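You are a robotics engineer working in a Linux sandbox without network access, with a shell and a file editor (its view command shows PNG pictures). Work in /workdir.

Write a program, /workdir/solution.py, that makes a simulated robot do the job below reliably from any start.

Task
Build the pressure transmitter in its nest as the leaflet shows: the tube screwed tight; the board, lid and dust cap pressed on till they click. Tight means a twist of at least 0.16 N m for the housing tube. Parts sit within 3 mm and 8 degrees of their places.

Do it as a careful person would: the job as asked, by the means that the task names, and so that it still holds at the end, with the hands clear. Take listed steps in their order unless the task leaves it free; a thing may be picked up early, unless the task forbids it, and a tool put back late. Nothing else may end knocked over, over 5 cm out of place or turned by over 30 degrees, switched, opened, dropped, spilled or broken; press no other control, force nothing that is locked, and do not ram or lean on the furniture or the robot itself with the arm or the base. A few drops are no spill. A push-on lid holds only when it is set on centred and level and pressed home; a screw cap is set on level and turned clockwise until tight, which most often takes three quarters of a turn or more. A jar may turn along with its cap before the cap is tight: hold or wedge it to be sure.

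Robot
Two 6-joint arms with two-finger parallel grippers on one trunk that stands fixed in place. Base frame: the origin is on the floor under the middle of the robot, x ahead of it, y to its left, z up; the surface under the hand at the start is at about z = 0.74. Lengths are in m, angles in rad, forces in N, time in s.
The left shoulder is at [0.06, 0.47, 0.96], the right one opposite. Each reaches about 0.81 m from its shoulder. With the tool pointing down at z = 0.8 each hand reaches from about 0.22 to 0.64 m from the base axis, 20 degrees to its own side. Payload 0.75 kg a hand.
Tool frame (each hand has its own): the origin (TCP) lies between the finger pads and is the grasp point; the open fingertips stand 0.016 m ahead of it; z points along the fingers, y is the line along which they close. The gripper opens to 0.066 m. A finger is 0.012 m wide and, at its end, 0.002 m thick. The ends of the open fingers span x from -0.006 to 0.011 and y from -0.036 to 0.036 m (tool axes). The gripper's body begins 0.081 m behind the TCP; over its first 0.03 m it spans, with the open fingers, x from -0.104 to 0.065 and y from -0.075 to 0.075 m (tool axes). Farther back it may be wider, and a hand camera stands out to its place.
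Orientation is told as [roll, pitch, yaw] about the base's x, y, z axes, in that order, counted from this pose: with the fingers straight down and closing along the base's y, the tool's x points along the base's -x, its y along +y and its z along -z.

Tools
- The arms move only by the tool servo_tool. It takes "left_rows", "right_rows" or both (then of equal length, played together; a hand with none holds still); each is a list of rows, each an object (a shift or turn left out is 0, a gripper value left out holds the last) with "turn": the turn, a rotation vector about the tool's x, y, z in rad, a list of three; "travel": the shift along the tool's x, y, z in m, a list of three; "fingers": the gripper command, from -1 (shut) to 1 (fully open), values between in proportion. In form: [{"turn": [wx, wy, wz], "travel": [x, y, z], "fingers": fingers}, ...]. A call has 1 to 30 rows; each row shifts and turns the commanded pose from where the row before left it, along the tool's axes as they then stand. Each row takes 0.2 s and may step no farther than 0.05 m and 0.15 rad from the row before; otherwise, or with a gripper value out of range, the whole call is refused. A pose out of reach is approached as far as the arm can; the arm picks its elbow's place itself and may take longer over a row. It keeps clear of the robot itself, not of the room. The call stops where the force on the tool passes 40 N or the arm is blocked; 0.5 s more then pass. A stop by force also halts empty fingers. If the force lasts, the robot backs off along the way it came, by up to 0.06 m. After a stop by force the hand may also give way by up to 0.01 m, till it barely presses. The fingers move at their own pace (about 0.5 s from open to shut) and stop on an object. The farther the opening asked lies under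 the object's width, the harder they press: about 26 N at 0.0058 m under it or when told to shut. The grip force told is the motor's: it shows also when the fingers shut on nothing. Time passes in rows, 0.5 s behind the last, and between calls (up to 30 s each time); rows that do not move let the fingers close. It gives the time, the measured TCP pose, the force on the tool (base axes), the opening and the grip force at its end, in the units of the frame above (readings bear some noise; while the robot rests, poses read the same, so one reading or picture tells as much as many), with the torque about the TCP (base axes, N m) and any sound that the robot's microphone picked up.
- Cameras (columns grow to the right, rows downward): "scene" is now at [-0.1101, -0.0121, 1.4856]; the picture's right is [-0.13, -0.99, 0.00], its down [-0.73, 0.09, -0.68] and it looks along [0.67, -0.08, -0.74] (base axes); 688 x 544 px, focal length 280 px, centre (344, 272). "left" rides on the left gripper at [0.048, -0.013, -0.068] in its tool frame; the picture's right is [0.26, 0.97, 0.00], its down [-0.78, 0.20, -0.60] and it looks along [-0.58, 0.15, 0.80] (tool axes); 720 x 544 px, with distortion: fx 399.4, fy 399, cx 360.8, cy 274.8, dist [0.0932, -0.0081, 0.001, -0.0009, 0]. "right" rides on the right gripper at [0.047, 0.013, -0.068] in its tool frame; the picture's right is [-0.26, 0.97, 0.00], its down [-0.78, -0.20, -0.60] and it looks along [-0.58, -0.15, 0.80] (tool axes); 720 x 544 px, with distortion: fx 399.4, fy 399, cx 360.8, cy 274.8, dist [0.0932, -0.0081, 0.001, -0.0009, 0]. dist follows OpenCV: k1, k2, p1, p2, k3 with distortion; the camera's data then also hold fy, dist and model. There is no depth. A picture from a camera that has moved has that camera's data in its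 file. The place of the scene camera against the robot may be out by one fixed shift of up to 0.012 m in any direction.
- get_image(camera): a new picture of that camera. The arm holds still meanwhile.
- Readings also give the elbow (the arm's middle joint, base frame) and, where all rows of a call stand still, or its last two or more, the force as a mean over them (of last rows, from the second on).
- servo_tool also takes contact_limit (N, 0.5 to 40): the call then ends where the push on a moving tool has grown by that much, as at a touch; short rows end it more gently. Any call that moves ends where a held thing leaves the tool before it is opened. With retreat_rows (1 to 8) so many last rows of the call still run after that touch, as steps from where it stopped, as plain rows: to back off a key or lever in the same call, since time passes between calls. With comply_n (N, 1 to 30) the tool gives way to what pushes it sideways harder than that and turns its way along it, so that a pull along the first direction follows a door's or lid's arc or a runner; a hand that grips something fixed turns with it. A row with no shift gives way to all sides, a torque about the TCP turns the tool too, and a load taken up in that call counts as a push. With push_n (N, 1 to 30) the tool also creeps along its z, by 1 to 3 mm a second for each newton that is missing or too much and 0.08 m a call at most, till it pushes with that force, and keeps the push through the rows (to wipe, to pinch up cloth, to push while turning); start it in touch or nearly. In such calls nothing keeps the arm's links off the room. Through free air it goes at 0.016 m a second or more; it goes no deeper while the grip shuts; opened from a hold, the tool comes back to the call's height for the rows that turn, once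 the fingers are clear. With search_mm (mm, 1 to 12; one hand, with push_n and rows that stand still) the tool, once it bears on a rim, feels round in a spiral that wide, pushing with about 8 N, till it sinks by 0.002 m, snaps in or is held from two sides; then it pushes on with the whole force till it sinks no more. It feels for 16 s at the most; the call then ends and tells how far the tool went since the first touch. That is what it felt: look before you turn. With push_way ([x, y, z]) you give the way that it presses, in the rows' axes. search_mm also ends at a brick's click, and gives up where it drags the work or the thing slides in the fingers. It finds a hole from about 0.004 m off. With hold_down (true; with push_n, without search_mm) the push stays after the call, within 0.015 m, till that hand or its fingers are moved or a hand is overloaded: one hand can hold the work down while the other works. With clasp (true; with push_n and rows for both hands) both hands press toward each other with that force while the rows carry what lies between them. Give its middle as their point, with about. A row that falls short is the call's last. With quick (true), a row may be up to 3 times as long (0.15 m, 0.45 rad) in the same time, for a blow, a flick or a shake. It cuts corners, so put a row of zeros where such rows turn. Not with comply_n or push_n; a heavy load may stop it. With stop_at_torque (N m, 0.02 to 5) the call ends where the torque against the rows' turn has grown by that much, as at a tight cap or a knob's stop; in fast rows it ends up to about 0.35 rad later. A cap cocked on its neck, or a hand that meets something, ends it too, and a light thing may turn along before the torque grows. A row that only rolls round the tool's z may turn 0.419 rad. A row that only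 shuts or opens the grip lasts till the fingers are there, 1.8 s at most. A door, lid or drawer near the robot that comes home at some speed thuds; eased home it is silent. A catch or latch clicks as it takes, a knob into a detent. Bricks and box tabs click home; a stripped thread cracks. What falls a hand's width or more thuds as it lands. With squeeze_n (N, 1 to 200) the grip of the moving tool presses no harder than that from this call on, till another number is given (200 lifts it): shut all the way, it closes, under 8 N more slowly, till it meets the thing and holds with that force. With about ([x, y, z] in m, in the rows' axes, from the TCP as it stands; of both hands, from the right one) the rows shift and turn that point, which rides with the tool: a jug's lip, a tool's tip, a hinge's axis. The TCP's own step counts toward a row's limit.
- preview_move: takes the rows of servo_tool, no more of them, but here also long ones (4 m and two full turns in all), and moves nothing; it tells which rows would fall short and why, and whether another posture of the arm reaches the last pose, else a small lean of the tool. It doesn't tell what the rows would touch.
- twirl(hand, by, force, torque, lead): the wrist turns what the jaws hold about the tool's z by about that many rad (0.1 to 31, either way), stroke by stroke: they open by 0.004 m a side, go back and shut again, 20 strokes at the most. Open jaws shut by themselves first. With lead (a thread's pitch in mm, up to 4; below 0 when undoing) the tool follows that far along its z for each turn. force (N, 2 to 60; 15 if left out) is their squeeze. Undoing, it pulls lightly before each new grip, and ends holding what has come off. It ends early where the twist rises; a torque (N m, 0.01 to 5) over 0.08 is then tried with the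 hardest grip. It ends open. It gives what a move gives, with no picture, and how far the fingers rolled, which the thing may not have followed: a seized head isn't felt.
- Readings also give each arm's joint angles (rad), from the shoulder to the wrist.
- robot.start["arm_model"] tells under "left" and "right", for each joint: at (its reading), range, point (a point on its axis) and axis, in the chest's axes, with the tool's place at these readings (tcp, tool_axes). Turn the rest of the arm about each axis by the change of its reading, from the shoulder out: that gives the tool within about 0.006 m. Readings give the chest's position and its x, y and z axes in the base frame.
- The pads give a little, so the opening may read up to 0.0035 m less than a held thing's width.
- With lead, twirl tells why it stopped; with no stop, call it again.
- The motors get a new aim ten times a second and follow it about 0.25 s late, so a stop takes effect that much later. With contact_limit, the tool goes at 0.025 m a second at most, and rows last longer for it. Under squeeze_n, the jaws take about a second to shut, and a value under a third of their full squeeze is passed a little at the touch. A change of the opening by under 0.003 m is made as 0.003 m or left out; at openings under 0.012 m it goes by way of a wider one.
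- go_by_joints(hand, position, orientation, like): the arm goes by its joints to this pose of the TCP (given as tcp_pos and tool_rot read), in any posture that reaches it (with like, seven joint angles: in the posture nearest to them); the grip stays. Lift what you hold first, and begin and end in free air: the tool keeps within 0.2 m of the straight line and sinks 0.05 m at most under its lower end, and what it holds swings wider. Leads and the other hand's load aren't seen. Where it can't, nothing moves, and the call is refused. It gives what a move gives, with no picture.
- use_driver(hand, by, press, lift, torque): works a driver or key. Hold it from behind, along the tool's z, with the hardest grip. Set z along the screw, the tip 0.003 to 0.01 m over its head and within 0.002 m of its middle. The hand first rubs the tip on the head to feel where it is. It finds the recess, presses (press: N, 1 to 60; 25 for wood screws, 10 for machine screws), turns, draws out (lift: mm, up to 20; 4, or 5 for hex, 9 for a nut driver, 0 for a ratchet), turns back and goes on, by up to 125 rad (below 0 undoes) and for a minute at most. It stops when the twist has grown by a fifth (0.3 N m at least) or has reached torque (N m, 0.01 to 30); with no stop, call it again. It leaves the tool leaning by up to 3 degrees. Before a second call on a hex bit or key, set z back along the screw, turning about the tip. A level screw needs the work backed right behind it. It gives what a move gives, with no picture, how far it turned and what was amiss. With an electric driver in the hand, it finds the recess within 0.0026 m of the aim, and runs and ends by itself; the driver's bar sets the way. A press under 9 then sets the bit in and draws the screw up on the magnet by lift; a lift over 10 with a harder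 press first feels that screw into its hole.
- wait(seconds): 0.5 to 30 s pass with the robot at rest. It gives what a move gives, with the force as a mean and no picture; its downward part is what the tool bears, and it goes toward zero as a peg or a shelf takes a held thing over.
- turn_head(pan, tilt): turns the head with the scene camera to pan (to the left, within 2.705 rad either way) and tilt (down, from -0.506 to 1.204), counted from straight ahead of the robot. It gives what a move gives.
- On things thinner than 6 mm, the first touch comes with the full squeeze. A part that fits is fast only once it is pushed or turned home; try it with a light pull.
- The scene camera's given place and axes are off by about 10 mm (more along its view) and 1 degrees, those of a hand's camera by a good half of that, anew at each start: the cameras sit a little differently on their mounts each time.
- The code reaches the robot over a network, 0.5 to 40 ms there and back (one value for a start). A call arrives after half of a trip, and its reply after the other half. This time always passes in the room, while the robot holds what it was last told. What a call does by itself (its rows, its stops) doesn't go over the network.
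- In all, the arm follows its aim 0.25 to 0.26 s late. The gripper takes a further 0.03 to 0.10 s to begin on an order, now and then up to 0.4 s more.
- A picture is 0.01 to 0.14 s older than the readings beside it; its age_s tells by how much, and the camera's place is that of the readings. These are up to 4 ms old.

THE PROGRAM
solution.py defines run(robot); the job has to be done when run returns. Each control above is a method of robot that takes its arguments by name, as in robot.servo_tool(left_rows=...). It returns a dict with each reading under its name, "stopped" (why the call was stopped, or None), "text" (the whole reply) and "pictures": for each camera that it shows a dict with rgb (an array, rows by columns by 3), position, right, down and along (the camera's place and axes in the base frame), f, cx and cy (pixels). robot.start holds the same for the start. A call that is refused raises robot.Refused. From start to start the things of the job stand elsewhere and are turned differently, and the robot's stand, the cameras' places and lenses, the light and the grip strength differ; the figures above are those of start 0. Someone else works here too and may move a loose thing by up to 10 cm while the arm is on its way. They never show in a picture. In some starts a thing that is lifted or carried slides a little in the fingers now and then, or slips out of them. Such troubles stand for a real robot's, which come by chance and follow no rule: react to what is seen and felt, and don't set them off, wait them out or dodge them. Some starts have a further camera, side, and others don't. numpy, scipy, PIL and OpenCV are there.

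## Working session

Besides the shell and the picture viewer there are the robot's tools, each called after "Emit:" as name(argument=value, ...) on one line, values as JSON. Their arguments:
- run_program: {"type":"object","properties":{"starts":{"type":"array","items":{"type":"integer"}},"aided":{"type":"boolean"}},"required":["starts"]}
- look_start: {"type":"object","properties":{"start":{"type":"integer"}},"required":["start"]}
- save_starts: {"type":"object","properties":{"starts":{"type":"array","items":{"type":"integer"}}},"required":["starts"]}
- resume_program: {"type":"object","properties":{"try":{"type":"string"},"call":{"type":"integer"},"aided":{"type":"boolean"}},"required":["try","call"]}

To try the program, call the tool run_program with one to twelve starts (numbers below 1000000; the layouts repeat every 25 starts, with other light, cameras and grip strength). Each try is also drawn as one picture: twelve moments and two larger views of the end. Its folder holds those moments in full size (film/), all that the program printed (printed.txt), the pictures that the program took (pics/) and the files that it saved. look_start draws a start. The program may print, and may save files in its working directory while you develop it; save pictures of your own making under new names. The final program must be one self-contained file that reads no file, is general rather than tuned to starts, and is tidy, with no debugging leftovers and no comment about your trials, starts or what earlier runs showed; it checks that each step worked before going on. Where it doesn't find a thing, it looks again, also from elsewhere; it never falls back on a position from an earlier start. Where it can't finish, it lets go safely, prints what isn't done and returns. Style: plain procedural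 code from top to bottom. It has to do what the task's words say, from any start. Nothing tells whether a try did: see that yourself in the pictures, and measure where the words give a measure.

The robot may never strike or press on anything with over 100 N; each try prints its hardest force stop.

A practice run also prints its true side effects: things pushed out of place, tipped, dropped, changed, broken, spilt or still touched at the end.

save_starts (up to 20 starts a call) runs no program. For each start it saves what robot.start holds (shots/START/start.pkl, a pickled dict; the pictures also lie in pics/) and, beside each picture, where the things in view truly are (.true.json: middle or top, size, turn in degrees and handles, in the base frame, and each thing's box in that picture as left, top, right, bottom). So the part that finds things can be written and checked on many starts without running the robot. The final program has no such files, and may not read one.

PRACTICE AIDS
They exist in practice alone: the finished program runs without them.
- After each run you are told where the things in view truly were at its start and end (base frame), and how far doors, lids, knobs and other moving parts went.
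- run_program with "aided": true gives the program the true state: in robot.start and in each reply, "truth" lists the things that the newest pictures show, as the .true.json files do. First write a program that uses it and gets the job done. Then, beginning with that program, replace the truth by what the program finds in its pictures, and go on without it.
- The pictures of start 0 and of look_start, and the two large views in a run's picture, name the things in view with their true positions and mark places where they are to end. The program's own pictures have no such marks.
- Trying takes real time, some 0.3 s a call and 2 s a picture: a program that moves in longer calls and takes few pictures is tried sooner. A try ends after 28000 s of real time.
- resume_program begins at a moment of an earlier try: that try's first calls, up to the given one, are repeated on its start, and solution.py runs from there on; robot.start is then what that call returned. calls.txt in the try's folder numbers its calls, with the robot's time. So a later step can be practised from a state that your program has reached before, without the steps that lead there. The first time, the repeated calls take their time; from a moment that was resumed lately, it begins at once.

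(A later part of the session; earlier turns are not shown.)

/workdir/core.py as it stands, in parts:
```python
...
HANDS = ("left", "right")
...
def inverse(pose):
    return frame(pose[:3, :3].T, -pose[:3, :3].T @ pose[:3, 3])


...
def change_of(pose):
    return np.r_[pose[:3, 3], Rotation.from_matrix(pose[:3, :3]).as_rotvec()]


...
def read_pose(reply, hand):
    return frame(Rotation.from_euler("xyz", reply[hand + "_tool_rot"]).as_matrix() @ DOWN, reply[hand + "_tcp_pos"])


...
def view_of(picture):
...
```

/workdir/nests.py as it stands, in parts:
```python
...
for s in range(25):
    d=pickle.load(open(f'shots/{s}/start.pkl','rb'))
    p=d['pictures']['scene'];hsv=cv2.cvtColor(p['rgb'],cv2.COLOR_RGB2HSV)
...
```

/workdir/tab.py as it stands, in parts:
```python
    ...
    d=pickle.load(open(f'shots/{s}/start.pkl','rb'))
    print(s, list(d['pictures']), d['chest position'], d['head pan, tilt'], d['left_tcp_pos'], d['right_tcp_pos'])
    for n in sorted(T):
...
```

```bash
cd /workdir && cat src/30_arm.py
```

```text
# ---------------------------------------------------------------- arms
# Joints: waist, shoulder, elbow, forearm roll, wrist pitch, wrist roll, counted alike for both arms.

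SHOULDER = {hand: np.array([0.06, 0.47 * SIDE[hand], 0.96]) for hand in HANDS}
UPPER_ARM, FOREARM, HAND_LENGTH = np.array([0.05955, 0, 0.3]), 0.3, 0.2
DOWN = np.diag([-1.0, 1.0, -1.0])
FLANGE = turn([0, -np.pi / 2, 0]) @ DOWN
LOWEST = np.array([-1.8, -1.0, 0.47, -2.6, 0.22, -2.9])
HIGHEST = np.array([1.8, 1.19, 2.9, 2.6, 2.1, 2.9])
STIFFNESS = np.array([250.0, 280.0, 230.0, 25.0, 45.0, 10.0])
OPEN = 0.066


def chain(hand, joints):
    """The tool's pose, the joints' axes and a point on each."""
    axes, points = [], []
    rotation, place = np.eye(3), SHOULDER[hand]
    links = (np.zeros(3), UPPER_ARM, [FOREARM, 0, 0], np.zeros(3), np.zeros(3), [HAND_LENGTH, 0, 0])
    for axis, angle, link in zip((2, 1, 1, 0, 1, 0), joints - [0, 0, np.pi / 2, 0, 0, 0], links):
        axes.append(rotation[:, axis])
        points.append(place)
        rotation = rotation @ turn(np.eye(3)[axis] * angle)
        place = place + rotation @ link
    return frame(rotation @ FLANGE, place), np.array(axes), np.array(points)


def jacobian(hand, joints, point):
    _, axes, points = chain(hand, joints)
    return np.vstack([np.cross(axes, point - points).T, axes.T])


def solve_joints(hand, poses):
    """The joint angles for one tool pose or many; out of reach the elbow reads 0."""
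    wrist = poses[..., :3, 3] - HAND_LENGTH * poses[..., :3, 2] - SHOULDER[hand]
    waist = np.arctan2(wrist[..., 1], wrist[..., 0])
    span, upper = np.linalg.norm(wrist, axis=-1), np.linalg.norm(UPPER_ARM)
    bend = np.arccos(np.clip((span ** 2 - upper ** 2 - FOREARM ** 2) / (2 * upper * FOREARM), -1, 1))
    crook = np.arctan2(UPPER_ARM[0], UPPER_ARM[2])
    shoulder = np.arccos(wrist[..., 2] / span) - crook - np.arctan2(FOREARM * np.sin(bend),
                                                                    upper + FOREARM * np.cos(bend))
    elbow = bend + crook
    angles = np.stack([waist, shoulder + elbow - np.pi / 2], -1)
    m = np.swapaxes(Rotation.from_euler("ZY", angles).as_matrix(), -1, -2) @ poses[..., :3, :3] @ FLANGE.T
    return np.stack([waist, shoulder, np.where(bend > 0, elbow, 0), np.arctan2(m[..., 1, 0], -m[..., 2, 0]),
                     np.arccos(np.clip(m[..., 0, 0], -1, 1)), np.arctan2(m[..., 0, 1], m[..., 0, 2])], -1)


def levers(hand, joints):
    """How far the hand's weight hangs out from each joint."""
    tool = chain(hand, joints)[0]
    return -jacobian(hand, joints, apply(tool, [0, 0, -0.12]))[2]


def true_joints(hand, joints, errors=None):
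    """The links' angles at these motor readings: each is off by a constant and sags with its lever."""
    errors = state.errors[hand] if errors is None else errors
    return joints + errors[:6] + errors[6:12] * (levers(hand, joints) - [0, 0.4, 0.25, 0, 0, 0])


def motor_joints(hand, tool):
    joints = solve_joints(hand, tool)
    motors = joints - state.errors[hand][:6]
    return motors - (true_joints(hand, motors) - joints)


def read_pose(reply, hand):
    return frame(Rotation.from_euler("xyz", reply[hand + "_tool_rot"]).as_matrix() @ DOWN, reply[hand + "_tcp_pos"])


def read_joints(hand):
    return solve_joints(hand, read_pose(state.reply, hand))


def tool_pose(hand):
    return chain(hand, true_joints(hand, read_joints(hand)))[0]


def opening(hand):
    return state.reply[hand + "_opening"]


def reachable(hand, poses):
    joints = solve_joints(hand, poses) - state.errors[hand][:6]
    return ((joints > LOWEST) & (joints < HIGHEST)).all(-1)


def bearing(hand, point):
    return np.arctan2(point[1] - SHOULDER[hand][1], point[0] - SHOULDER[hand][0])


def slanted(heading, slant, place=(0, 0, 0)):
    """A tool pose whose fingers lean from straight down toward a heading, the camera behind them."""
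    return frame(turn([0, 0, heading]) @ turn([0, -slant, 0]) @ DOWN, place)


def play(hand, aims, step=0.03, fingers=None, **options):
    """Sends the motors through these joint aims. The commanded pose is kept track of."""
    rows, joints = [], state.aim[hand]
    pose = chain(hand, joints)[0]
    for aim in aims:
        count = 1
        while True:
            poses = [chain(hand, joints + (aim - joints) * (i + 1) / count)[0] for i in range(count)]
            moves = np.array([change_of(inverse(a) @ b) for a, b in zip([pose] + poses, poses)])
            excess = max(np.linalg.norm(moves[:, :3], axis=1).max() / step,
                         np.linalg.norm(moves[:, 3:], axis=1).max() / min(0.14, 6 * step))
            if excess <= 1:
                break
            count = int(np.ceil(count * excess))
        rows += [{"travel": move[:3].tolist(), "turn": move[3:].tolist()} for move in moves]
        joints, pose = aim, poses[-1]
    if fingers is not None:
        rows[0]["fingers"] = float(np.clip(2 * fingers / OPEN - 1, -1, 1))
    state.aim[hand] = joints
    for first in range(0, len(rows), 30):
        state.reply = state.robot.servo_tool(**{hand + "_rows": rows[first:first + 30]}, **options)
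        state.clicks += "click" in state.reply["text"]
        if state.reply["stopped"]:
            print(f"the {hand} arm {state.reply['stopped']}")
            state.aim[hand] = read_joints(hand)
            return False
    return True


def lags(hand, joints):
    """How far each joint trails its aim while it slides backward (row 0) and forward (row 1)."""
    lever = levers(hand, joints)
    return MM * np.array([[2.5, 70 * lever[1], 17, 3.5, 6, 4], [-2.5, 11 * lever[1], -1, -3.5, -6, -4]]) \
        + state.lag_change[hand]


def follow(hand, goals, step=0.03, learn=True, **options):
    """Takes the motors through these joint goals, each aim led by the friction of the way that its joint goes."""
    now = read_joints(hand)
    lead = now - state.aim[hand]
    aims, way = [], np.zeros(6)
    for goal in goals:
        moves = np.abs(goal - now) > 1e-5
        way = np.where(moves, np.sign(goal - now), way)
        lag = lags(hand, goal)
        lead = np.where(moves, np.where(way > 0, lag[1], lag[0]), lead)
        aims.append(goal - lead)
        now = goal
    done = play(hand, aims, step, **options)
    if done and learn:
        miss = np.clip(read_joints(hand) - now, -4 * MM, 4 * MM)
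        state.lag_change[hand] += 0.6 * np.array([miss * (way < 0), miss * (way > 0)])
        state.lag_change[hand] = np.clip(state.lag_change[hand], -12 * MM, 12 * MM)
    return done


def glide(hand, goal, step=0.03, **options):
    """Moves the tool along a straight line."""
    start = tool_pose(hand)
    move = change_of(inverse(start) @ goal)
    count = int(max(np.linalg.norm(move[:3]) / step, np.linalg.norm(move[3:]) / min(0.14, 6 * step)) * 1.15) + 1
    return follow(hand, [motor_joints(hand, blend(start, goal, (i + 1) / count)) for i in range(count)], step,
                  **options)


def miss_of(hand, goal, point):
    """The shift of a point of the tool, and the turn, that are left to a goal pose."""
    tool = tool_pose(hand)
    return np.r_[apply(goal, point) - apply(tool, point), change_of(goal @ inverse(tool))[3:]]


def inch(hand, goal, point, **options):
    """One small step. Heavy joints that would hardly move are left stuck, and the wrist makes up for them."""
    joints = read_joints(hand)
    weights = 1 / (MM * np.array([0.15, 0.15, 0.4, 6, 6, 6]))
    rates = weights[:, None] * jacobian(hand, true_joints(hand, joints), apply(tool_pose(hand), point))
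    miss = weights * miss_of(hand, goal, point)
    free = np.ones(6, bool)
    for least in ([1.2, 1.0, 2.5, 0, 0, 0], [0, 0, 0, 0.7, 0.5, 3], np.zeros(6)):
        move = np.zeros(6)
        move[free] = np.linalg.lstsq(rates[:, free], miss, rcond=None)[0]
        free &= np.abs(move) >= MM * np.array(least)
    return follow(hand, [joints + move], **options)


def settle(hand, goal, point=(0, 0, 0.016), within=0.35 * MM, tries=6):
    """Brings a point of the tool to rest on its goal."""
    for _ in range(tries):
        miss = miss_of(hand, goal, point)
        if np.linalg.norm(miss[:3] * [1, 1, 0.5]) < within and np.linalg.norm(miss[3:]) < 0.7 * DEG:
            break
        if not inch(hand, goal, point):
            return False
    return True


def set_fingers(hand, width, squeeze=200):
    return play(hand, [state.aim[hand]], fingers=width, squeeze_n=squeeze)


def swing(hand, goal):
    """Goes by the joints through free air. This also fixes the commanded pose anew."""
    joints = motor_joints(hand, goal)
    joints = joints - lags(hand, joints).mean(0)
    pose = chain(hand, joints)[0]
    mirror = np.array([-SIDE[hand], 1, 1, -SIDE[hand], 1, -SIDE[hand]])
    try:
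        state.reply = state.robot.go_by_joints(
            hand=hand, position=pose[:3, 3].tolist(), like=np.insert(joints * mirror, 2, 0).tolist(),
            orientation=Rotation.from_matrix(pose[:3, :3] @ DOWN).as_euler("xyz").tolist())
    except state.robot.Refused:
        return follow(hand, [joints])
    state.aim[hand] = read_joints(hand) if state.reply["stopped"] else joints
    return not state.reply["stopped"]
```

```bash
cd /workdir && cat src/40_vision.py src/50_calib.py; cat build.py; cat solution.py
```

```text
# ---------------------------------------------------------------- fitting shapes to pictures

def project(view, points):
    """The pixels of points that are given in the camera's frame."""
    depth = np.maximum(points[..., 2], MM)
    x, y = np.clip(points[..., 0] / depth, -2, 2), np.clip(points[..., 1] / depth, -2, 2)
    k1, k2, p1, p2, _ = view.dist
    r = x * x + y * y
    scale = 1 + k1 * r + k2 * r * r
    return np.stack([x * scale + 2 * p1 * x * y + p2 * (r + 2 * x * x),
                     y * scale + p1 * (r + 2 * y * y) + 2 * p2 * x * y], -1) * view.focal + view.centre


def pixels_of(view, points):
    return project(view, apply(inverse(view.pose), points))


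def on_plane(view, pixels, height):
    """Where the rays through these pixels meet a level plane."""
    flat = ((np.array(pixels, float) - view.centre) / view.focal).reshape(-1, 1, 2)
    flat = cv2.undistortPoints(flat, np.eye(3), view.dist)[:, 0]
    rays = np.c_[flat, np.ones(len(flat))] @ view.pose[:3, :3].T
    return view.pose[:3, 3] + rays * ((height - view.pose[2, 3]) / np.minimum(rays[:, 2:], -0.02))


def view_of(picture):
    left, _, right = np.linalg.svd(np.c_[picture["right"], picture["down"], picture["along"]])
    image = cv2.GaussianBlur(picture["rgb"].astype(np.float32), (0, 0), 0.7)
    soft = cv2.GaussianBlur(image, (0, 0), 1.0)
    return SimpleNamespace(rgb=picture["rgb"], image=image, pose=frame(left @ right, picture["position"]),
                           slopes=(cv2.Sobel(soft, -1, 1, 0) / 8, cv2.Sobel(soft, -1, 0, 1) / 8),
                           focal=np.array([picture["f"], picture.get("fy", picture["f"])]),
                           centre=np.array([picture["cx"], picture["cy"]]),
                           dist=np.array(picture.get("dist", np.zeros(5)), float), fingers=[])


def camera_pose(hand, joints, errors=None):
    errors = state.errors[hand] if errors is None else errors
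    return chain(hand, true_joints(hand, joints, errors))[0] @ state.mount[hand] @ nudge(errors[12:])


def finger_poses(tool, width):
    return [tool @ frame(np.diag([1.0, side, 1.0]), (0, side * width / 2, 0)) for side in (-1, 1)]


def look(hand):
    """A picture of a hand's camera, with its calibrated pose and the fingers that may be in its way."""
    view = view_of(state.robot.get_image(camera=hand)["pictures"][hand])
    view.hand, view.width = hand, opening(hand)
    view.joints = solve_joints(hand, view.pose @ inverse(state.mount[hand]))
    view.tool = chain(hand, true_joints(hand, view.joints))[0]
    view.pose = camera_pose(hand, view.joints)
    view.fingers = finger_poses(view.tool, view.width) + finger_poses(tool_pose(OTHER[hand]), opening(OTHER[hand]))
    return view


def hidden(name, pose, eye, points, margin=0.0):
    """Which points a shape hides from an eye."""
    solid, back = SHAPES[name], inverse(pose)
    eye, rays = apply(back, eye), apply(back, points) - apply(back, eye)
    length = np.linalg.norm(rays, axis=1)
    covered = np.zeros(len(points), bool)
    near = np.linalg.norm(np.cross(rays, solid.middle - eye), axis=1) < (solid.radius + margin) * length
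    for planes in solid.planes if near.any() else ():
        rate = rays[near] @ planes[:, :3].T
        crossing = -(planes[:, :3] @ eye + planes[:, 3] - margin + 2e-5) / np.where(np.abs(rate) < 1e-12, 1e-12, rate)
        enter, leave = np.where(rate < 0, crossing, -9).max(1), np.where(rate >= 0, crossing, 9).min(1)
        covered[near] |= (enter < leave) & (leave > 0) & (enter < 1 - 0.2 * MM / length[near])
    return covered


def outline(view, name, pose, others=(), gap=3.0):
    """Points along the edges of a shape that a camera can see, and the edges' directions."""
    solid, eye = SHAPES[name], view.pose[:3, 3]
    facing = solid.faces[..., :3] @ apply(inverse(pose), eye) + solid.faces[..., 3] > 0
    ends = apply(pose, solid.ends[(facing[:, 0] != facing[:, 1]) | (solid.sharp & facing.any(1))])
    seen = apply(inverse(view.pose), ends)
    length = np.linalg.norm(np.diff(project(view, seen), axis=1)[:, 0], axis=1) * (seen[..., 2].min(1) > 0.015)
    total = np.cumsum(length)
    along = np.arange(gap / 2, length.sum() - 1e-6, gap)
    edge = np.searchsorted(total, along)
    ways = ends[edge, 1] - ends[edge, 0]
    points = ends[edge, 1] - ways * ((total[edge] - along) / length[edge])[:, None]
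    pixels = pixels_of(view, points)
    keep = ((pixels > 5) & (pixels < np.array(view.rgb.shape[1::-1]) - 6)).all(1)
    screens = [(name, pose, 0)] + [(n, p, 0) for n, p in others] + [("finger", p, 0.5 * MM) for p in view.fingers]
    for screen, place, margin in screens:
        keep[keep] = ~hidden(screen, place, eye, points[keep], margin)
    return points[keep], ways[keep] / np.linalg.norm(ways[keep], axis=1)[:, None]


def edge_pixels(view, points, ways):
    """The pixels of edge points and the directions across the edges."""
    pixels = pixels_of(view, points)
    along = pixels_of(view, points + 0.1 * MM * ways) - pixels
    along /= np.linalg.norm(along, axis=1)[:, None] + 1e-12
    return pixels, np.c_[-along[:, 1], along[:, 0]]


def snap(view, pixels, across, reach):
    """How far from each pixel the best edge of the picture lies, and how clear it is (0 to 1)."""
    steps = np.arange(-reach - 1, reach + 1.01, 0.5)
    colours = 0
    for aside in (-1.3, 0, 1.3):
        grid = (pixels + aside * across[:, ::-1] * [1, -1])[:, None] + across[:, None] * steps[:, None]
        colours = colours + cv2.remap(view.image, grid.astype(np.float32), None, cv2.INTER_CUBIC,
                                      borderMode=cv2.BORDER_REPLICATE) / 3
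    slope = np.linalg.norm(colours[:, 2:] - colours[:, :-2], axis=2)
    before, here, after = slope[:, :-2], slope[:, 1:-1], slope[:, 2:]
    merit = np.sqrt(here) * np.exp(-0.8 * (steps[2:-2] / reach) ** 2) * ((here >= before) & (here > after))
    best = np.arange(len(pixels)), merit.argmax(1)
    a, b, c = before[best], here[best], after[best]
    clear = np.clip((b - 3) / 6, 0, 1) * (merit[best] > 0)
    return np.where(clear > 0, steps[2:-2][best[1]] + 0.25 * (a - c) / np.minimum(a - 2 * b + c, -1e-6), 0), clear


def best_shift(view, pixels, across, reach, step=2):
    """The shift in the picture that lays these edges best on its own, and how well (0 to 1)."""
    if len(pixels) < 10:
        return np.zeros(2), 0.0
    steps = np.arange(-(reach // step), reach // step + 1) * step
    shifts = np.stack(np.meshgrid(steps, steps), -1).reshape(-1, 1, 2)
    at = np.clip(np.rint(pixels).astype(int) + shifts, 0, np.array(view.rgb.shape[1::-1]) - 1)
    gx, gy = (slope[at[..., 1], at[..., 0]] for slope in view.slopes)
    right = np.linalg.norm(gx * across[:, :1] + gy * across[:, 1:], axis=2)
    wrong = np.linalg.norm(gx * across[:, 1:] - gy * across[:, :1], axis=2)
    scores = (np.maximum(right - 1.5 * wrong, 0) / (right + 4)).mean(1)
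    return shifts[scores.argmax(), 0], scores.max()


def unknown(name, pose, spread, axes=None):
    """A pose to be fitted. The spread (3 mm, 3 degrees) tells how far it may be off along and about the axes."""
    if axes is None:
        axes = frame(place=apply(pose, SHAPES[name].middle))
    return SimpleNamespace(name=name, start=pose, pose=pose, axes=axes, change=np.zeros(6),
                           spread=np.array(spread, float) * np.repeat([MM, DEG], 3))


def edge_rates(view, points, across, axes):
    """How fast edge points cross their edges in the picture as they move along and about the axes."""
    here = pixels_of(view, points)
    rate = np.stack([((pixels_of(view, points + 1e-6 * e) - here) * across).sum(1) * 1e6 for e in np.eye(3)], 1)
    return np.c_[rate @ axes[:3, :3], np.cross(points - axes[:3, 3], rate) @ axes[:3, :3]]


def fit(views, bodies, reaches=(8, 5, 3, 2, 2), screens=(), camera_spread=(0.5, 0.15)):
    """Fits bodies and cameras together to the edges in the pictures.

    Each body gets its pose, the count of its edge points in view, the share of them that was found (support) and
    the covariance of its change. Returns the cameras with theirs.
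    """
    cameras = [unknown(None, v.pose, np.repeat(camera_spread, 3), v.pose) for v in views]
    views = [SimpleNamespace(**vars(v)) for v in views]
    every = cameras + bodies
    slots = [slice(6 * i, 6 * i + 6) for i in range(len(every))]
    for reach in reaches:
        prior = np.concatenate([u.spread for u in every]) ** -2
        normal, pull = np.diag(prior), -prior * np.concatenate([u.change for u in every])
        for body in bodies:
            body.count, body.support = 0, 0.0
        for (view, camera, own), (body, slot) in itertools.product(zip(views, cameras, slots),
                                                                   zip(bodies, slots[len(views):])):
            view.pose = camera.pose
            others = [(b.name, b.pose) for b in bodies if b is not body] + list(screens)
            points, ways = outline(view, body.name, body.pose, others)
            if len(points) == 0:
                continue
            pixels, across = edge_pixels(view, points, ways)
            offset, clear = snap(view, pixels, across, reach)
            rates = np.zeros((len(points), len(prior)))
            rates[:, own] = -edge_rates(view, points, across, camera.axes)
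            rates[:, slot] = edge_rates(view, points, across, body.axes)
            weight = clear / (1 + (offset / (0.2 * reach + 0.1)) ** 2) / 2
            normal += rates.T @ (rates * weight[:, None])
            pull += rates.T @ (weight * offset)
            body.count += len(points)
            body.support += np.sum((clear > 0.1) & (np.abs(offset) < 1.0))
        covariance = np.linalg.inv(normal)
        step = covariance @ pull
        for u, slot in zip(every, slots):
            u.change = u.change + step[slot]
            u.pose = u.axes @ nudge(u.change) @ inverse(u.axes) @ u.start
            u.covariance = covariance[slot, slot]
    for body in bodies:
        body.support /= max(body.count, 1)
    return cameras


# ---------------------------------------------------------------- calibration
# The errors of an arm: 6 joint offsets, 6 sags per metre of lever, and 6 for the camera's seat on the gripper.

ERROR_SPREAD = np.array([0.02, 0.03, 0.03, 0.05, 0.05, 0.08, 1e-6, 0.015, 0.015, 0.01, 0.02, 1e-6,
                         0.005, 0.005, 0.007, 0.012, 0.012, 0.012])
FIXED = [1e-3] * 6


def whitener(covariance, floor):
    """The matrix that turns a miss into standard deviations; the floor (mm, degrees) adds to the covariance."""
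    return np.linalg.inv(np.linalg.cholesky(covariance + np.diag(np.repeat([floor[0] * MM, floor[1] * DEG], 3) ** 2)))


def seat_camera(hand, views):
    """Finds the camera's seat on the gripper from the fingertips in its pictures."""
    share = np.linspace(0, 1, 14)[:, None, None]
    edge = (TIP_EDGES[:, 0] + share * (TIP_EDGES[:, 1] - TIP_EDGES[:, 0])).reshape(-1, 3)
    way = np.tile(TIP_EDGES[:, 1] - TIP_EDGES[:, 0], (len(share), 1))
    way /= np.linalg.norm(way, axis=1)[:, None]
    views = [SimpleNamespace(**vars(v)) for v in views]
    for view in views:
        tips = finger_poses(np.eye(4), view.width)
        view.points = np.vstack([apply(tip, edge) for tip in tips])
        view.ways = np.vstack([way @ tip[:3, :3].T for tip in tips])
        view.pose = state.mount[hand]
    pixel_shift = best_shift(views[0], *edge_pixels(views[0], views[0].points, views[0].ways), 44)[0]
    change = np.r_[-pixel_shift / views[0].focal * 0.095, np.zeros(4)]
    prior = np.diag(ERROR_SPREAD[12:] ** -2)
    for reach in (14, 10, 8, 5, 3, 2, 2):
        normal, pull, found = prior.copy(), -prior @ change, []
        for view in views:
            view.pose = state.mount[hand] @ nudge(change)
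            pixels, across = edge_pixels(view, view.points, view.ways)
            offset, clear = snap(view, pixels, across, reach)
            rates = -edge_rates(view, view.points, across, view.pose)
            weight = clear / (1 + (offset / (0.2 * reach + 0.1)) ** 2)
            normal += rates.T @ (rates * weight[:, None])
            pull += rates.T @ (weight * offset)
            found.append(np.mean((clear > 0.1) & (np.abs(offset) < 1)))
        change = change + np.linalg.solve(normal, pull)
    if np.mean(found) < 0.6:
        return False
    state.seat[hand] = change, whitener(np.linalg.inv(normal), (0.2, 0.05))
    state.errors[hand][12:] = change
    return True


def recalibrate():
    """Solves for the errors of both arms and the nest's pose from all sightings of the nest."""
    def nest_of(values):
        return shift(*values[36:39]) @ spin(values[39])

    def misses(values):
        errors = dict(zip(HANDS, values[:36].reshape(2, 18)))
        out = [errors[hand] / ERROR_SPREAD for hand in HANDS] + [[(values[38] - BENCH) / (2 * MM)]]
        out += [white @ (errors[hand][12:] - change) for hand, (change, white) in state.seat.items()]
        for hand, joints, seen_from, white in state.sightings:
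            out.append(white @ change_of(inverse(nest_of(values) @ seen_from) @ camera_pose(hand, joints, errors[hand])))
        return np.concatenate(out)

    nest = state.things["nest"]
    start = np.r_[state.errors["left"], state.errors["right"], nest[:3, 3], yaw_of(nest)]
    values = least_squares(misses, start, x_scale=np.r_[ERROR_SPREAD, ERROR_SPREAD, [0.01] * 4], loss="soft_l1",
                           f_scale=3, max_nfev=12).x
    state.errors = dict(zip(HANDS, values[:36].reshape(2, 18)))
    state.things["nest"] = nest_of(values)


def sight_nest(view, yaws, reach):
    """Finds the nest in a picture and notes from where it was seen."""
    view = SimpleNamespace(**vars(view))
    best = (0.0,)
    for yaw in yaws:
        nest = state.things["nest"] @ spin(yaw)
        edges = edge_pixels(view, *outline(view, "nest", nest, gap=8))
        pixel_shift, score = best_shift(view, *edges, reach, 3)
        best = max(best, (score, nest, pixel_shift), key=lambda b: b[0])
    if best[0] < 0.08:
        return False
    _, nest, pixel_shift = best
    view.pose = view.pose @ nudge(np.r_[0, 0, 0, pixel_shift[::-1] * [1, -1] / view.focal, 0])
    body = unknown("nest", nest, FIXED)
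    camera = fit([view], [body], (12, 12, 10, 8, 8, 5, 4, 3, 2, 2), camera_spread=(15, 5))[0]
    if body.support < 0.55 or body.count < 150:
        return False
    state.things["nest"] = nest
    state.sightings.append((view.hand, view.joints, inverse(nest) @ camera.pose,
                            whitener(camera.covariance, (0.2, 0.04))))
    return True


def aimed(hand, point, distance, heading, slant):
    """The tool pose from which a hand's camera has a point in its middle, this far beyond the fingers."""
    tool = slanted(heading, slant)
    mount = state.mount[hand] @ nudge(state.errors[hand][12:])
    tool[:3, 3] = point - tool[:3, :3] @ apply(mount, [0, 0, 0.084 + distance])
    return tool

import glob,sys
s=''.join(open(f).read() for f in sorted(glob.glob('/workdir/src/*.py')))
open('/workdir/core.py','w').write(s.rstrip()+'\n')
import sys; sys.path.insert(0,'/workdir')
from dev import *
def run(robot):
    d=Dev(robot)
    d.go('left',np.array([0.30,0.25,0.90]),tool(-0.7,0))
    d.go('right',np.array([0.28,-0.25,0.90]),tool(0.7,0))
    for h in('left','right'):
        for f in (1,0.4,-0.2,-0.6,-1,1):
            r=d.rec('grip',robot.servo_tool(**{h+'_rows':[{'fingers':f}]*3}));print(h,f,r[h+'_opening'],r[h+'_gripper_force'],r['clock'])
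            d.pic(h,'fing')
    T=np.array([0.33,0.0,0.88])
    P,R=view('right',T+[0,0,0.03],0.11,0.7);d.go('right',P,R)
    for roll in (0,0.8,1.57,-0.8):
        d.go('left',T,tool(azim('left',T),0,roll));d.pic('right','other')
    d.go('right',np.array([0.28,-0.25,0.90]),tool(0.7,0))
    h='left'
    robot.servo_tool(left_rows=[{'fingers':-1}]*3)
    T=np.array([0.36,0.0,0.79]);R=tool(azim(h,T),0.4,0);d.go(h,T+[0,0,.05],R)
    for i in range(40):
        r=d.line(h,T-[0,0,0.004*i],R)
        qc,_=ik(d.m[h],*d.cmd[h],d.q(h))
        print(d.cmd[h][0],r[h+'_tcp_pos'],((d.q(h)-qc)*1000).round(0)[[0,1,3,4,5,6]],r[h+'_wrist_force'],r[h+'_torque'],r['stopped'])
        if r['stopped']: print(r['text']);break
    d.pic('left','press')
    for i in range(3):
        r=d.rec('x',robot.servo_tool(left_rows=[{'travel':[0,0,-0.01]}]));print(r[h+'_tcp_pos'],r[h+'_wrist_force'])
    d.save()
```

```bash
cd /workdir && cat dev.py; cat mont.py crop.py plot.py; cat nests.json | head -c 1500; echo; cat shots/1/pics/*scene.true.json | head -c 3500; ls shots/1/pics
```

```text
import numpy as np, cv2, pickle, json
from kin import *
np.set_printoptions(precision=4,suppress=True,linewidth=200)
SH={'left':np.array([.06,.47,.96]),'right':np.array([.06,-.47,.96])}
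class Dev:
    def __init__(s,robot):
        s.robot=robot;s.r=robot.start;s.m=robot.start['arm_model'];s.cmd={};s.log=[];s.n=0
    def q(s,h): return np.array(s.r[h+'_joint angles'])
    def pose(s,h): return np.array(s.r[h+'_tcp_pos']),R_of(s.r[h+'_tool_rot'])
    def rec(s,kind,r):
        s.r=r;s.log.append((kind,{k:v for k,v in r.items() if k not in('pictures','text')},dict(s.cmd)));return r
    def go(s,h,P,R):
        q,e=ik(s.m[h],P,R,[0.7,0.3,0,1.3,0,1.3,0])
        if e>1e-3: print('unreach',P,e);return None
        try: r=s.robot.go_by_joints(hand=h,position=list(map(float,P)),orientation=rpy_of(R).tolist(),like=q.tolist())
        except s.robot.Refused as e: print('refused',e);return None
        s.cmd[h]=(np.array(P),R);return s.rec('go',r)
    def line(s,h,P,R,step=0.02,fingers=None,**kw):
        P0,R0=s.cmd[h];w=Rot.from_matrix(R0.T@R).as_rotvec()
        n=int(max(1,np.ceil(np.linalg.norm(P-P0)/step),np.ceil(np.linalg.norm(w)/0.12)))
        rows=[]
        for i in range(n):
            Ri=R0@rv(w*i/n);rows.append({'travel':(Ri.T@(P-P0)/n).tolist(),'turn':(w/n).tolist()})
            if fingers is not None: rows[-1]['fingers']=fingers
        s.cmd[h]=(np.array(P),R)
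        for i in range(0,n,30): r=s.rec('line',s.robot.servo_tool(**{h+'_rows':rows[i:i+30]},**kw))
        return r
    def pic(s,c,tag=''):
        r=s.robot.get_image(camera=c);p=dict(r['pictures'][c]);p['tag']=tag;p['truth']=r.get('truth');p['cam']=c
        s.log.append(('pic',p,{k:v for k,v in s.r.items() if k not in('pictures','text')},dict(s.cmd)))
        cv2.imwrite(f'p{s.n:03d}_{c}_{tag}.png',p['rgb'][...,::-1]);s.n+=1
        return p
    def save(s): pickle.dump((s.m,s.log),open('log.pkl','wb'))
def tool(az,tilt,roll=0):
    return rv([0,0,az])@rv([0,-tilt,0])@D@rv([0,0,roll])
def azim(h,P): return np.arctan2(P[1]-SH[h][1],P[0]-SH[h][0])
def view(h,T,dist,tilt,daz=0,roll=0):
    R=tool(azim(h,T)+daz,tilt,roll)
    al=np.array([-.577,.153 if h=='left' else -.153,.802])
    return np.array(T)-R@al*dist,R
import sys,cv2,numpy as np,glob
# usage: mont.py out cols scale rot files...
out,cols,sc,rot=sys.argv[1],int(sys.argv[2]),float(sys.argv[3]),int(sys.argv[4])
ims=[]
for f in sys.argv[5:]:
    im=cv2.imread(f)
    if rot: im=im[::-1,::-1].copy()
    im=cv2.resize(im,(int(720*sc),int(544*sc)),interpolation=cv2.INTER_AREA if sc<1 else cv2.INTER_CUBIC)
    cv2.putText(im,f.split('/')[-1][:-4],(5,18),0,0.6,(0,255,255),2)
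    ims.append(im)
while len(ims)%cols: ims.append(ims[0]*0)
cv2.imwrite(out,np.vstack([np.hstack(ims[i:i+cols]) for i in range(0,len(ims),cols)]))
import sys,cv2,numpy as np,glob
# crop.py out cols size scale files[:x:y]...   (pictures shown turned by 180 degrees)
out,cols,w,s=sys.argv[1],int(sys.argv[2]),int(sys.argv[3]),float(sys.argv[4])
ims=[]
for a in sys.argv[5:]:
    a=a.split(':');f=glob.glob(a[0])[0];x,y=(int(a[1]),int(a[2])) if len(a)>1 else (372,270)
    im=cv2.copyMakeBorder(cv2.imread(f)[::-1,::-1],300,300,300,300,cv2.BORDER_CONSTANT)
    im=cv2.resize(im[300+y-w//2:300+y+w//2,300+x-w//2:300+x+w//2],None,fx=s,fy=s,interpolation=cv2.INTER_CUBIC)
    cv2.putText(im,f.split('/')[-1][:-4],(5,18),0,0.6,(0,255,255),2);ims.append(im)
while len(ims)%cols: ims.append(ims[0]*0)
cv2.imwrite(out,np.vstack([np.hstack(ims[i:i+cols]) for i in range(0,len(ims),cols)]))
import numpy as np,cv2
def panel(series,title='',w=300,h=240,line=False):
    im=np.full((h,w,3),255,np.uint8);X=np.concatenate([np.asarray(s[0],float) for s in series]);Y=np.concatenate([np.asarray(s[1],float) for s in series])
    x0,x1,y0,y1=X.min(),X.max()+1e-9,Y.min(),Y.max()+1e-9
    f=lambda x,y:(int(40+(w-50)*(x-x0)/(x1-x0)),int(h-20-(h-40)*(y-y0)/(y1-y0)))
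    if y0<0<y1: cv2.line(im,f(x0,0),f(x1,0),(200,200,200))
    if x0<0<x1: cv2.line(im,f(0,y0),f(0,y1),(200,200,200))
    for s,c in zip(series,[(200,0,0),(0,0,220),(0,150,0),(0,0,0),(200,0,200),(0,150,200)]*5):
        p=[f(x,y) for x,y in zip(s[0],s[1])]
        for a in p: cv2.circle(im,a,2,c,-1)
        if line: cv2.polylines(im,[np.array(p,np.int32)],False,c)
    for t,p in((f'{y1:.3g}',(0,25)),(f'{y0:.3g}',(0,h-22)),(f'{x0:.3g}',(35,h-4)),(f'{x1:.3g}',(w-45,h-4)),(title,(60,12))): cv2.putText(im,t,p,0,0.4,(0,0,0))
    return im
def save(ps,cols,out='v/a.png'):
    while len(ps)%cols: ps.append(ps[0]*0)
    cv2.imwrite(out,np.vstack([np.hstack(ps[i:i+cols]) for i in range(0,len(ps),cols)]))
{"0": [0.4581792529106734, 0.009137262704738199], "1": [0.4326927996364551, -0.01055683079557111], "2": [0.5082179227562098, 0.10703554729157466], "3": [0.45896376304317826, -0.07514309460261286], "4": [0.5401965681829889, 0.05298816400465574], "5": [0.44918333812718203, 0.06077134114193718], "6": [0.4253664025976556, 0.025345069752147738], "7": [0.5181108277524848, -0.011588669670875133], "8": [0.46910161555369273, 0.011978120669303555], "9": [0.4911202620574849, 0.208440326247604], "10": [0.5096676332503276, 0.08671841559868411], "11": [0.461716288646441, 0.040702624902475476], "12": [0.4405288565713906, -0.06696931823170768], "13": [0.4603559239432397, -0.004004792240597674], "14": [0.504313026814415, 0.054998119188648074], "15": [0.43767471062459307, 0.014088469935425969], "16": [0.41177378129305775, -0.08398666541218762], "17": [0.44678115877361, -0.03299700422005636], "18": [0.4629047025068973, -0.06236669151395565], "19": [0.48108209437273264, -0.20982454446943305], "20": [0.4975216007608002, -0.013757723057870857], "21": [0.43948496012920296, 0.012579548234031667], "22":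 [0.4984495497022058, 0.003973991943138146], "23": [0.4504224191295587, 0.01575672836448003], "24": [0.42742652135365017, 0.09291921868907081]}
{"time_s": 0.0, "things": [{"name": "pressure port", "centre": [0.543, 0.083, 0.766], "size": [0.041, 0.047, 0.052], "yaw": -62.0, "tilt": 0, "foot_top_z": [0.74, 0.792], "box": [312, 259, 328, 275]}, {"name": "sealing gasket", "centre": [0.438, 0.134, 0.772], "size": [0.022, 0.022, 0.005], "yaw": -91.0, "tilt": 0, "foot_top_z": [0.77, 0.775], "box": [295, 290, 303, 297]}, {"name": "measuring cell", "centre": [0.451, 0.256, 0.747], "size": [0.026, 0.026, 0.014], "yaw": -76.0, "tilt": 0, "foot_top_z": [0.74, 0.754], "box": [253, 290, 263, 300]}, {"name": "board carrier", "centre": [0.513, -0.044, 0.752], "size": [0.033, 0.033, 0.025], "yaw": 55.0, "tilt": 0, "foot_top_z": [0.74, 0.765], "box": [358, 272, 369, 283]}, {"name": "circuit board", "centre": [0.438, 0.099, 0.781], "size": [0.024, 0.002, 0.038], "yaw": -91.0, "tilt": 0, "foot_top_z": [0.762, 0.8], "box": [307, 287, 317, 294]}, {"name": "housing tube", "centre": [0.414, -0.259, 0.761], "size": [0.042, 0.042, 0.08], "yaw": -66.0, "tilt": 91, "foot_top_z": [0.739, 0.782], "box": [427, 291, 461, 315]}, {"name": "connector lid", "centre": [0.445, -0.16, 0.754], "size": [0.04, 0.04, 0.029], "yaw": 113.0, "tilt": 0, "foot_top_z": [0.74, 0.769], "box": [398, 289, 413, 303]}, {"name": "dust cap", "centre": [0.515, -0.115, 0.748], "size": [0.018, 0.018, 0.016], "yaw": 138.0, "tilt": 0, "foot_top_z": [0.74, 0.756], "box": [384, 274, 390, 282]}, {"name": "parts holder", "centre": [0.438, 0.144, 0.757], "size": [0.13, 0.06, 0.035], "yaw": -91.0, "tilt": 0, "foot_top_z": [0.74, 0.775], "box": [271, 287, 321, 309]}]}000_left.json
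000_left.png
000_left.true.json
000_right.json
000_right.png
000_right.true.json
000_scene.json
000_scene.png
000_scene.true.json
```

View /workdir/start0/pics/000_scene.png

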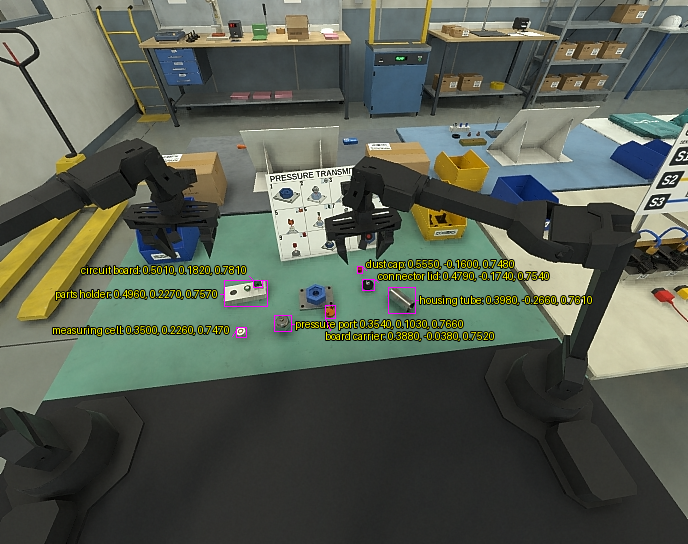

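```bash
cd /workdir && ls runs/007_start1/*.png | head -50; python3 mont.py v/a.png 4 0.55 1 $(ls runs/007_start1/p0*.png | awk 'NR%3==0' | head -12)
```

```text
runs/007_start1/film.png
runs/007_start1/p000_left_nest.png
runs/007_start1/p001_left_nest.png
runs/007_start1/p002_left_nest.png
runs/007_start1/p003_left_port.png
runs/007_start1/p004_left_port.png
runs/007_start1/p005_left_port.png
runs/007_start1/p006_left_gasket.png
runs/007_start1/p007_left_gasket.png
runs/007_start1/p008_left_gasket.png
runs/007_start1/p009_left_gasket.png
runs/007_start1/p010_left_board.png
runs/007_start1/p011_left_board.png
runs/007_start1/p012_left_board.png
runs/007_start1/p013_left_board.png
runs/007_start1/p014_left_board.png
runs/007_start1/p015_left_cell.png
runs/007_start1/p016_left_cell.png
runs/007_start1/p017_right_nest.png
runs/007_start1/p018_right_nest.png
runs/007_start1/p019_right_nest.png
runs/007_start1/p020_right_carrier.png
runs/007_start1/p021_right_carrier.png
runs/007_start1/p022_right_carrier.png
runs/007_start1/p023_right_cap.png
runs/007_start1/p024_right_cap.png
runs/007_start1/p025_right_cap.png
runs/007_start1/p026_right_lid.png
runs/007_start1/p027_right_lid.png
runs/007_start1/p028_right_lid.png
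runs/007_start1/p029_right_lid.png
runs/007_start1/p030_right_tube.png
runs/007_start1/p031_right_tube.png
runs/007_start1/p032_right_tube.png
runs/007_start1/p033_right_tube.png
```

View /workdir/v/a.png

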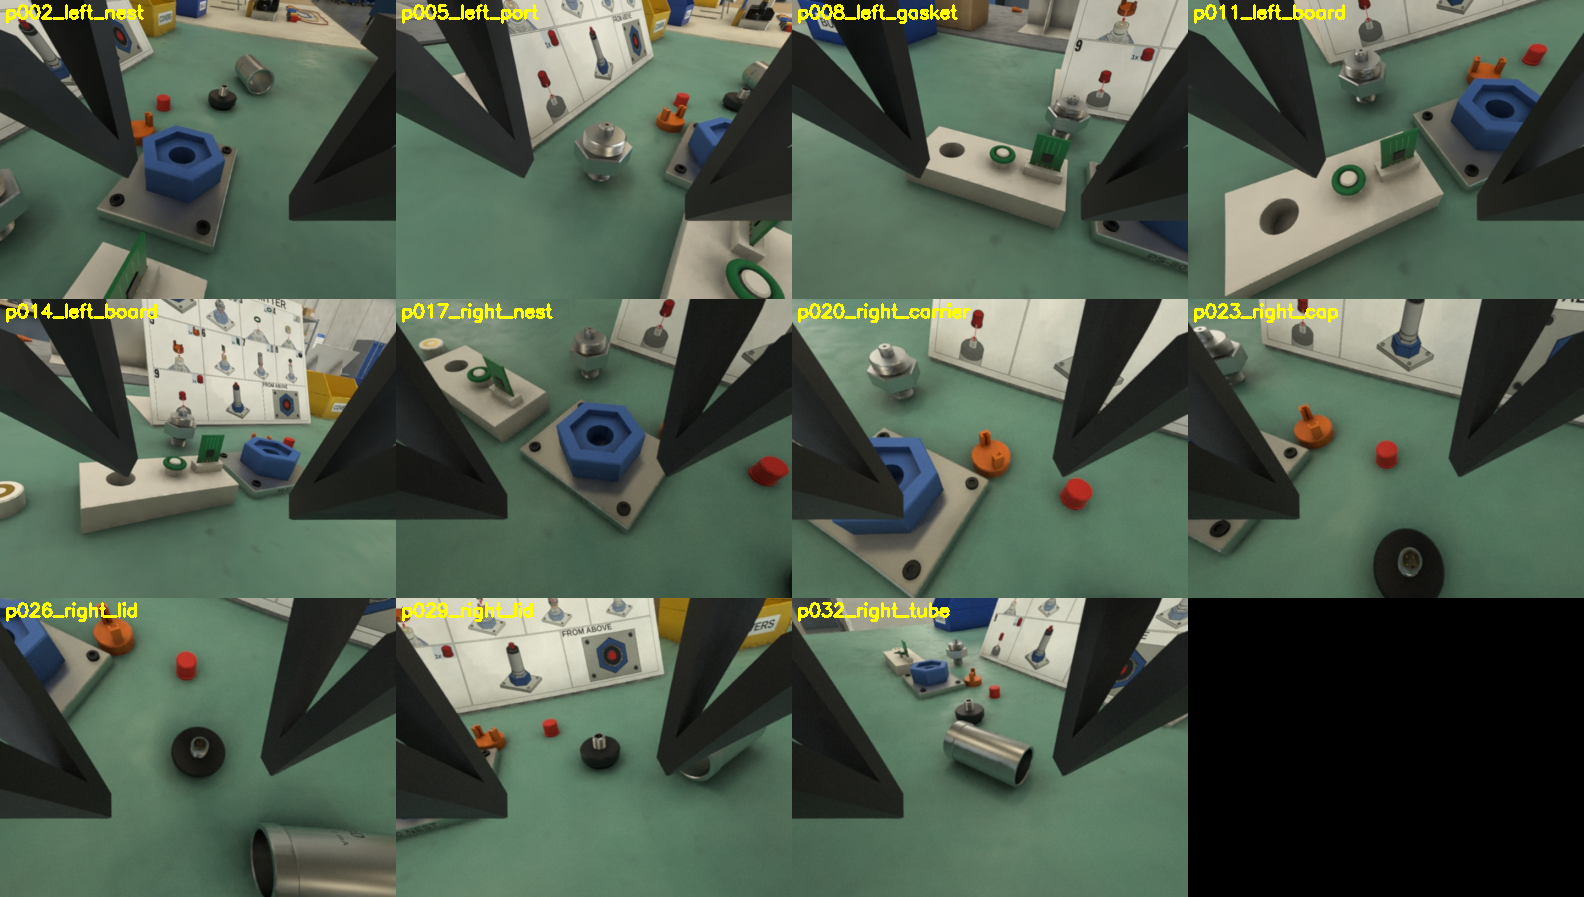

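```bash
cd /workdir && python3 build.py && cat > t1.py <<'E'
from core import *
import pickle
np.set_printoptions(precision=2,suppress=True,linewidth=200)
for h in HANDS:
    M=[];Z=[]
    for s in range(25):
        st=pickle.load(open(f'shots/{s}/start.pkl','rb'))
        M.append(change_of(inverse(read_pose(st,h))@view_of(st['pictures'][h]).pose)*1000);Z.append(st[h+'_tcp_pos'])
    M=np.array(M);print(M.mean(0),M.std(0));print(np.min(Z,0),np.max(Z,0))
print(st.keys(),st['pictures'].keys(),{k:v for k,v in st['pictures']['left'].items() if k!='rgb'})
print(st['left_tool_rot'],st['left_tcp_pos'],st['left_joint angles'])
for s in range(25):
    st=pickle.load(open(f'shots/{s}/start.pkl','rb'));print(s,list(st['pictures']),st['chest position'],st['head pan, tilt'],np.array(st['pictures']['scene']['position']),st['pictures']['scene']['f'])
E
python3 t1.py; head -30 runs/008_start1/calls.txt
```

```text
[  47.61  -12.67  -67.6  -543.69 -418.59 1264.09] [0.36 0.32 0.32 1.24 1.09 1.15]
[0.26 0.07 0.99] [0.44 0.38 1.09]
[  47.28   12.49  -66.3  -448.15 -582.45 1759.07] [0.42 0.43 0.44 1.22 1.08 1.16]
[ 0.26 -0.26  0.96] [ 0.37 -0.02  1.08]
dict_keys(['stopped', 'text', 'clock', 'left_tcp_pos', 'left_tool_rot', 'left_wrist_force', 'left_torque', 'left_opening', 'left_gripper_force', 'left_joint angles', 'left_elbow', 'right_tcp_pos', 'right_tool_rot', 'right_wrist_force', 'right_torque', 'right_opening', 'right_gripper_force', 'right_joint angles', 'right_elbow', 'chest position', 'chest axes', 'head pan, tilt', 'pictures', 'arm_model']) dict_keys(['scene', 'right', 'left']) {'position': array([0.31, 0.21, 1.13]), 'right': array([-0.25,  0.97,  0.01]), 'down': array([0.78, 0.2 , 0.59]), 'along': array([ 0.57,  0.16, -0.81]), 'f': 399.4, 'cx': 360.8, 'cy': 274.8, 'fy': 399.0, 'dist':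 array([ 0.09, -0.01,  0.  , -0.  ,  0.  ]), 'model': 'radial', 'age_s': 0.039}
[0.011, 0.011, -0.003] [0.3529, 0.2237, 1.0679] [0.7, 0.089, 0.0, 1.435, -0.002, 1.634, 0.695]
0 ['scene', 'right', 'left'] [-0.0001, 0.0, 0.96] [-0.126, 0.827] [-0.11 -0.01  1.49] 280.1
1 ['scene', 'right', 'left'] [-0.0, -0.0001, 0.9602] [0.0, 0.859] [-0.11  0.    1.48] 321.5
2 ['scene', 'right', 'left'] [-0.0001, 0.0002, 0.96] [-0.138, 1.025] [-0.13 -0.01  1.47] 329.7
3 ['scene', 'right', 'left'] [0.0001, 0.0001, 0.9597] [-0.026, 0.857] [-0.11 -0.    1.48] 316.7
4 ['scene', 'right', 'left'] [0.0001, 0.0, 0.96] [0.099, 0.974] [-0.12  0.01  1.47] 292.0
5 ['scene', 'right', 'left'] [-0.0002, 0.0001, 0.9599] [0.276, 0.791] [-0.11  0.03  1.49] 282.0
6 ['scene', 'right', 'left'] [-0.0002, 0.0002, 0.9599] [-0.084, 0.85] [-0.11 -0.01  1.48] 324.8
7 ['scene', 'right', 'left'] [-0.0001, -0.0001, 0.9599] [0.305, 0.892] [-0.12  0.03  1.48] 317.9
8 ['scene', 'right', 'left'] [-0.0001, -0.0, 0.9599] [0.045, 1.018] [-0.12  0.    1.47] 331.6
9 ['scene', 'right', 'left'] [0.0, 0.0001, 0.9601] [0.239, 0.77] [-0.11  0.02  1.49] 312.1
10 ['scene', 'right', 'left'] [0.0001, -0.0001, 0.9599] [0.208, 0.721] [-0.1   0.02  1.5 ] 272.5
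11 ['scene', 'right', 'left'] [0.0, 0.0001, 0.9599] [0.192, 1.011] [-0.13  0.02  1.47] 341.4
12 ['scene', 'right', 'left'] [-0.0001, -0.0, 0.96] [-0.014, 0.738] [-0.1  -0.    1.49] 297.2
13 ['scene', 'right', 'left'] [-0.0001, 0.0, 0.9601] [-0.225, 0.803] [-0.11 -0.02  1.49] 269.9
14 ['scene', 'right', 'left'] [-0.0002, 0.0002, 0.9602] [0.068, 1.075] [-0.13  0.01  1.46] 273.4
15 ['scene', 'right', 'left'] [-0.0001, 0.0001, 0.9599] [-0.061, 0.86] [-0.11 -0.01  1.48] 357.6
16 ['scene', 'right', 'left'] [-0.0, -0.0001, 0.96] [-0.068, 0.724] [-0.1  -0.01  1.5 ] 308.0
17 ['scene', 'right', 'left'] [-0.0, 0.0, 0.9599] [0.222, 1.105] [-0.13  0.02  1.46] 287.3
18 ['scene', 'right', 'left'] [-0.0001, 0.0, 0.9601] [0.136, 0.918] [-0.12  0.01  1.48] 322.9
19 ['scene', 'right', 'left'] [0.0, -0.0001, 0.9598] [-0.452, 0.915] [-0.12 -0.04  1.48] 258.4
20 ['scene', 'right', 'left'] [0.0, 0.0001, 0.9597] [0.042, 1.016] [-0.12  0.    1.47] 265.6
21 ['scene', 'right', 'left'] [0.0001, -0.0002, 0.96] [0.147, 1.021] [-0.13  0.01  1.47] 357.3
22 ['scene', 'right', 'left'] [0.0001, 0.0001, 0.9601] [-0.002, 0.92] [-0.12 -0.    1.48] 350.4
23 ['scene', 'right', 'left'] [-0.0001, 0.0, 0.9599] [0.037, 0.805] [-0.11  0.    1.49] 285.5
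24 ['scene', 'right', 'left'] [-0.0001, -0.0, 0.9599] [-0.096, 0.789] [-0.11 -0.01  1.49] 290.9
1 1.4 s go_by_joints
2 3.3 s go_by_joints
3 4.4 s servo_tool
4 4.5 s get_image
5 5.8 s servo_tool
6 5.8 s get_image
7 7.1 s servo_tool
8 7.1 s get_image
9 8.3 s servo_tool
10 8.3 s get_image
11 9.6 s servo_tool
12 9.6 s get_image
13 11.2 s servo_tool
14 11.2 s get_image
15 12.3 s servo_tool
16 12.3 s get_image
17 13.7 s servo_tool
18 13.7 s get_image
19 15.0 s servo_tool
20 15.0 s get_image
21 16.4 s servo_tool
22 16.4 s get_image
23 17.7 s servo_tool
24 17.7 s get_image
25 19.7 s servo_tool
26 19.7 s get_image
27 21.3 s go_by_joints
28 23.2 s go_by_joints
29 23.2 s get_image
30 24.5 s go_by_joints
```

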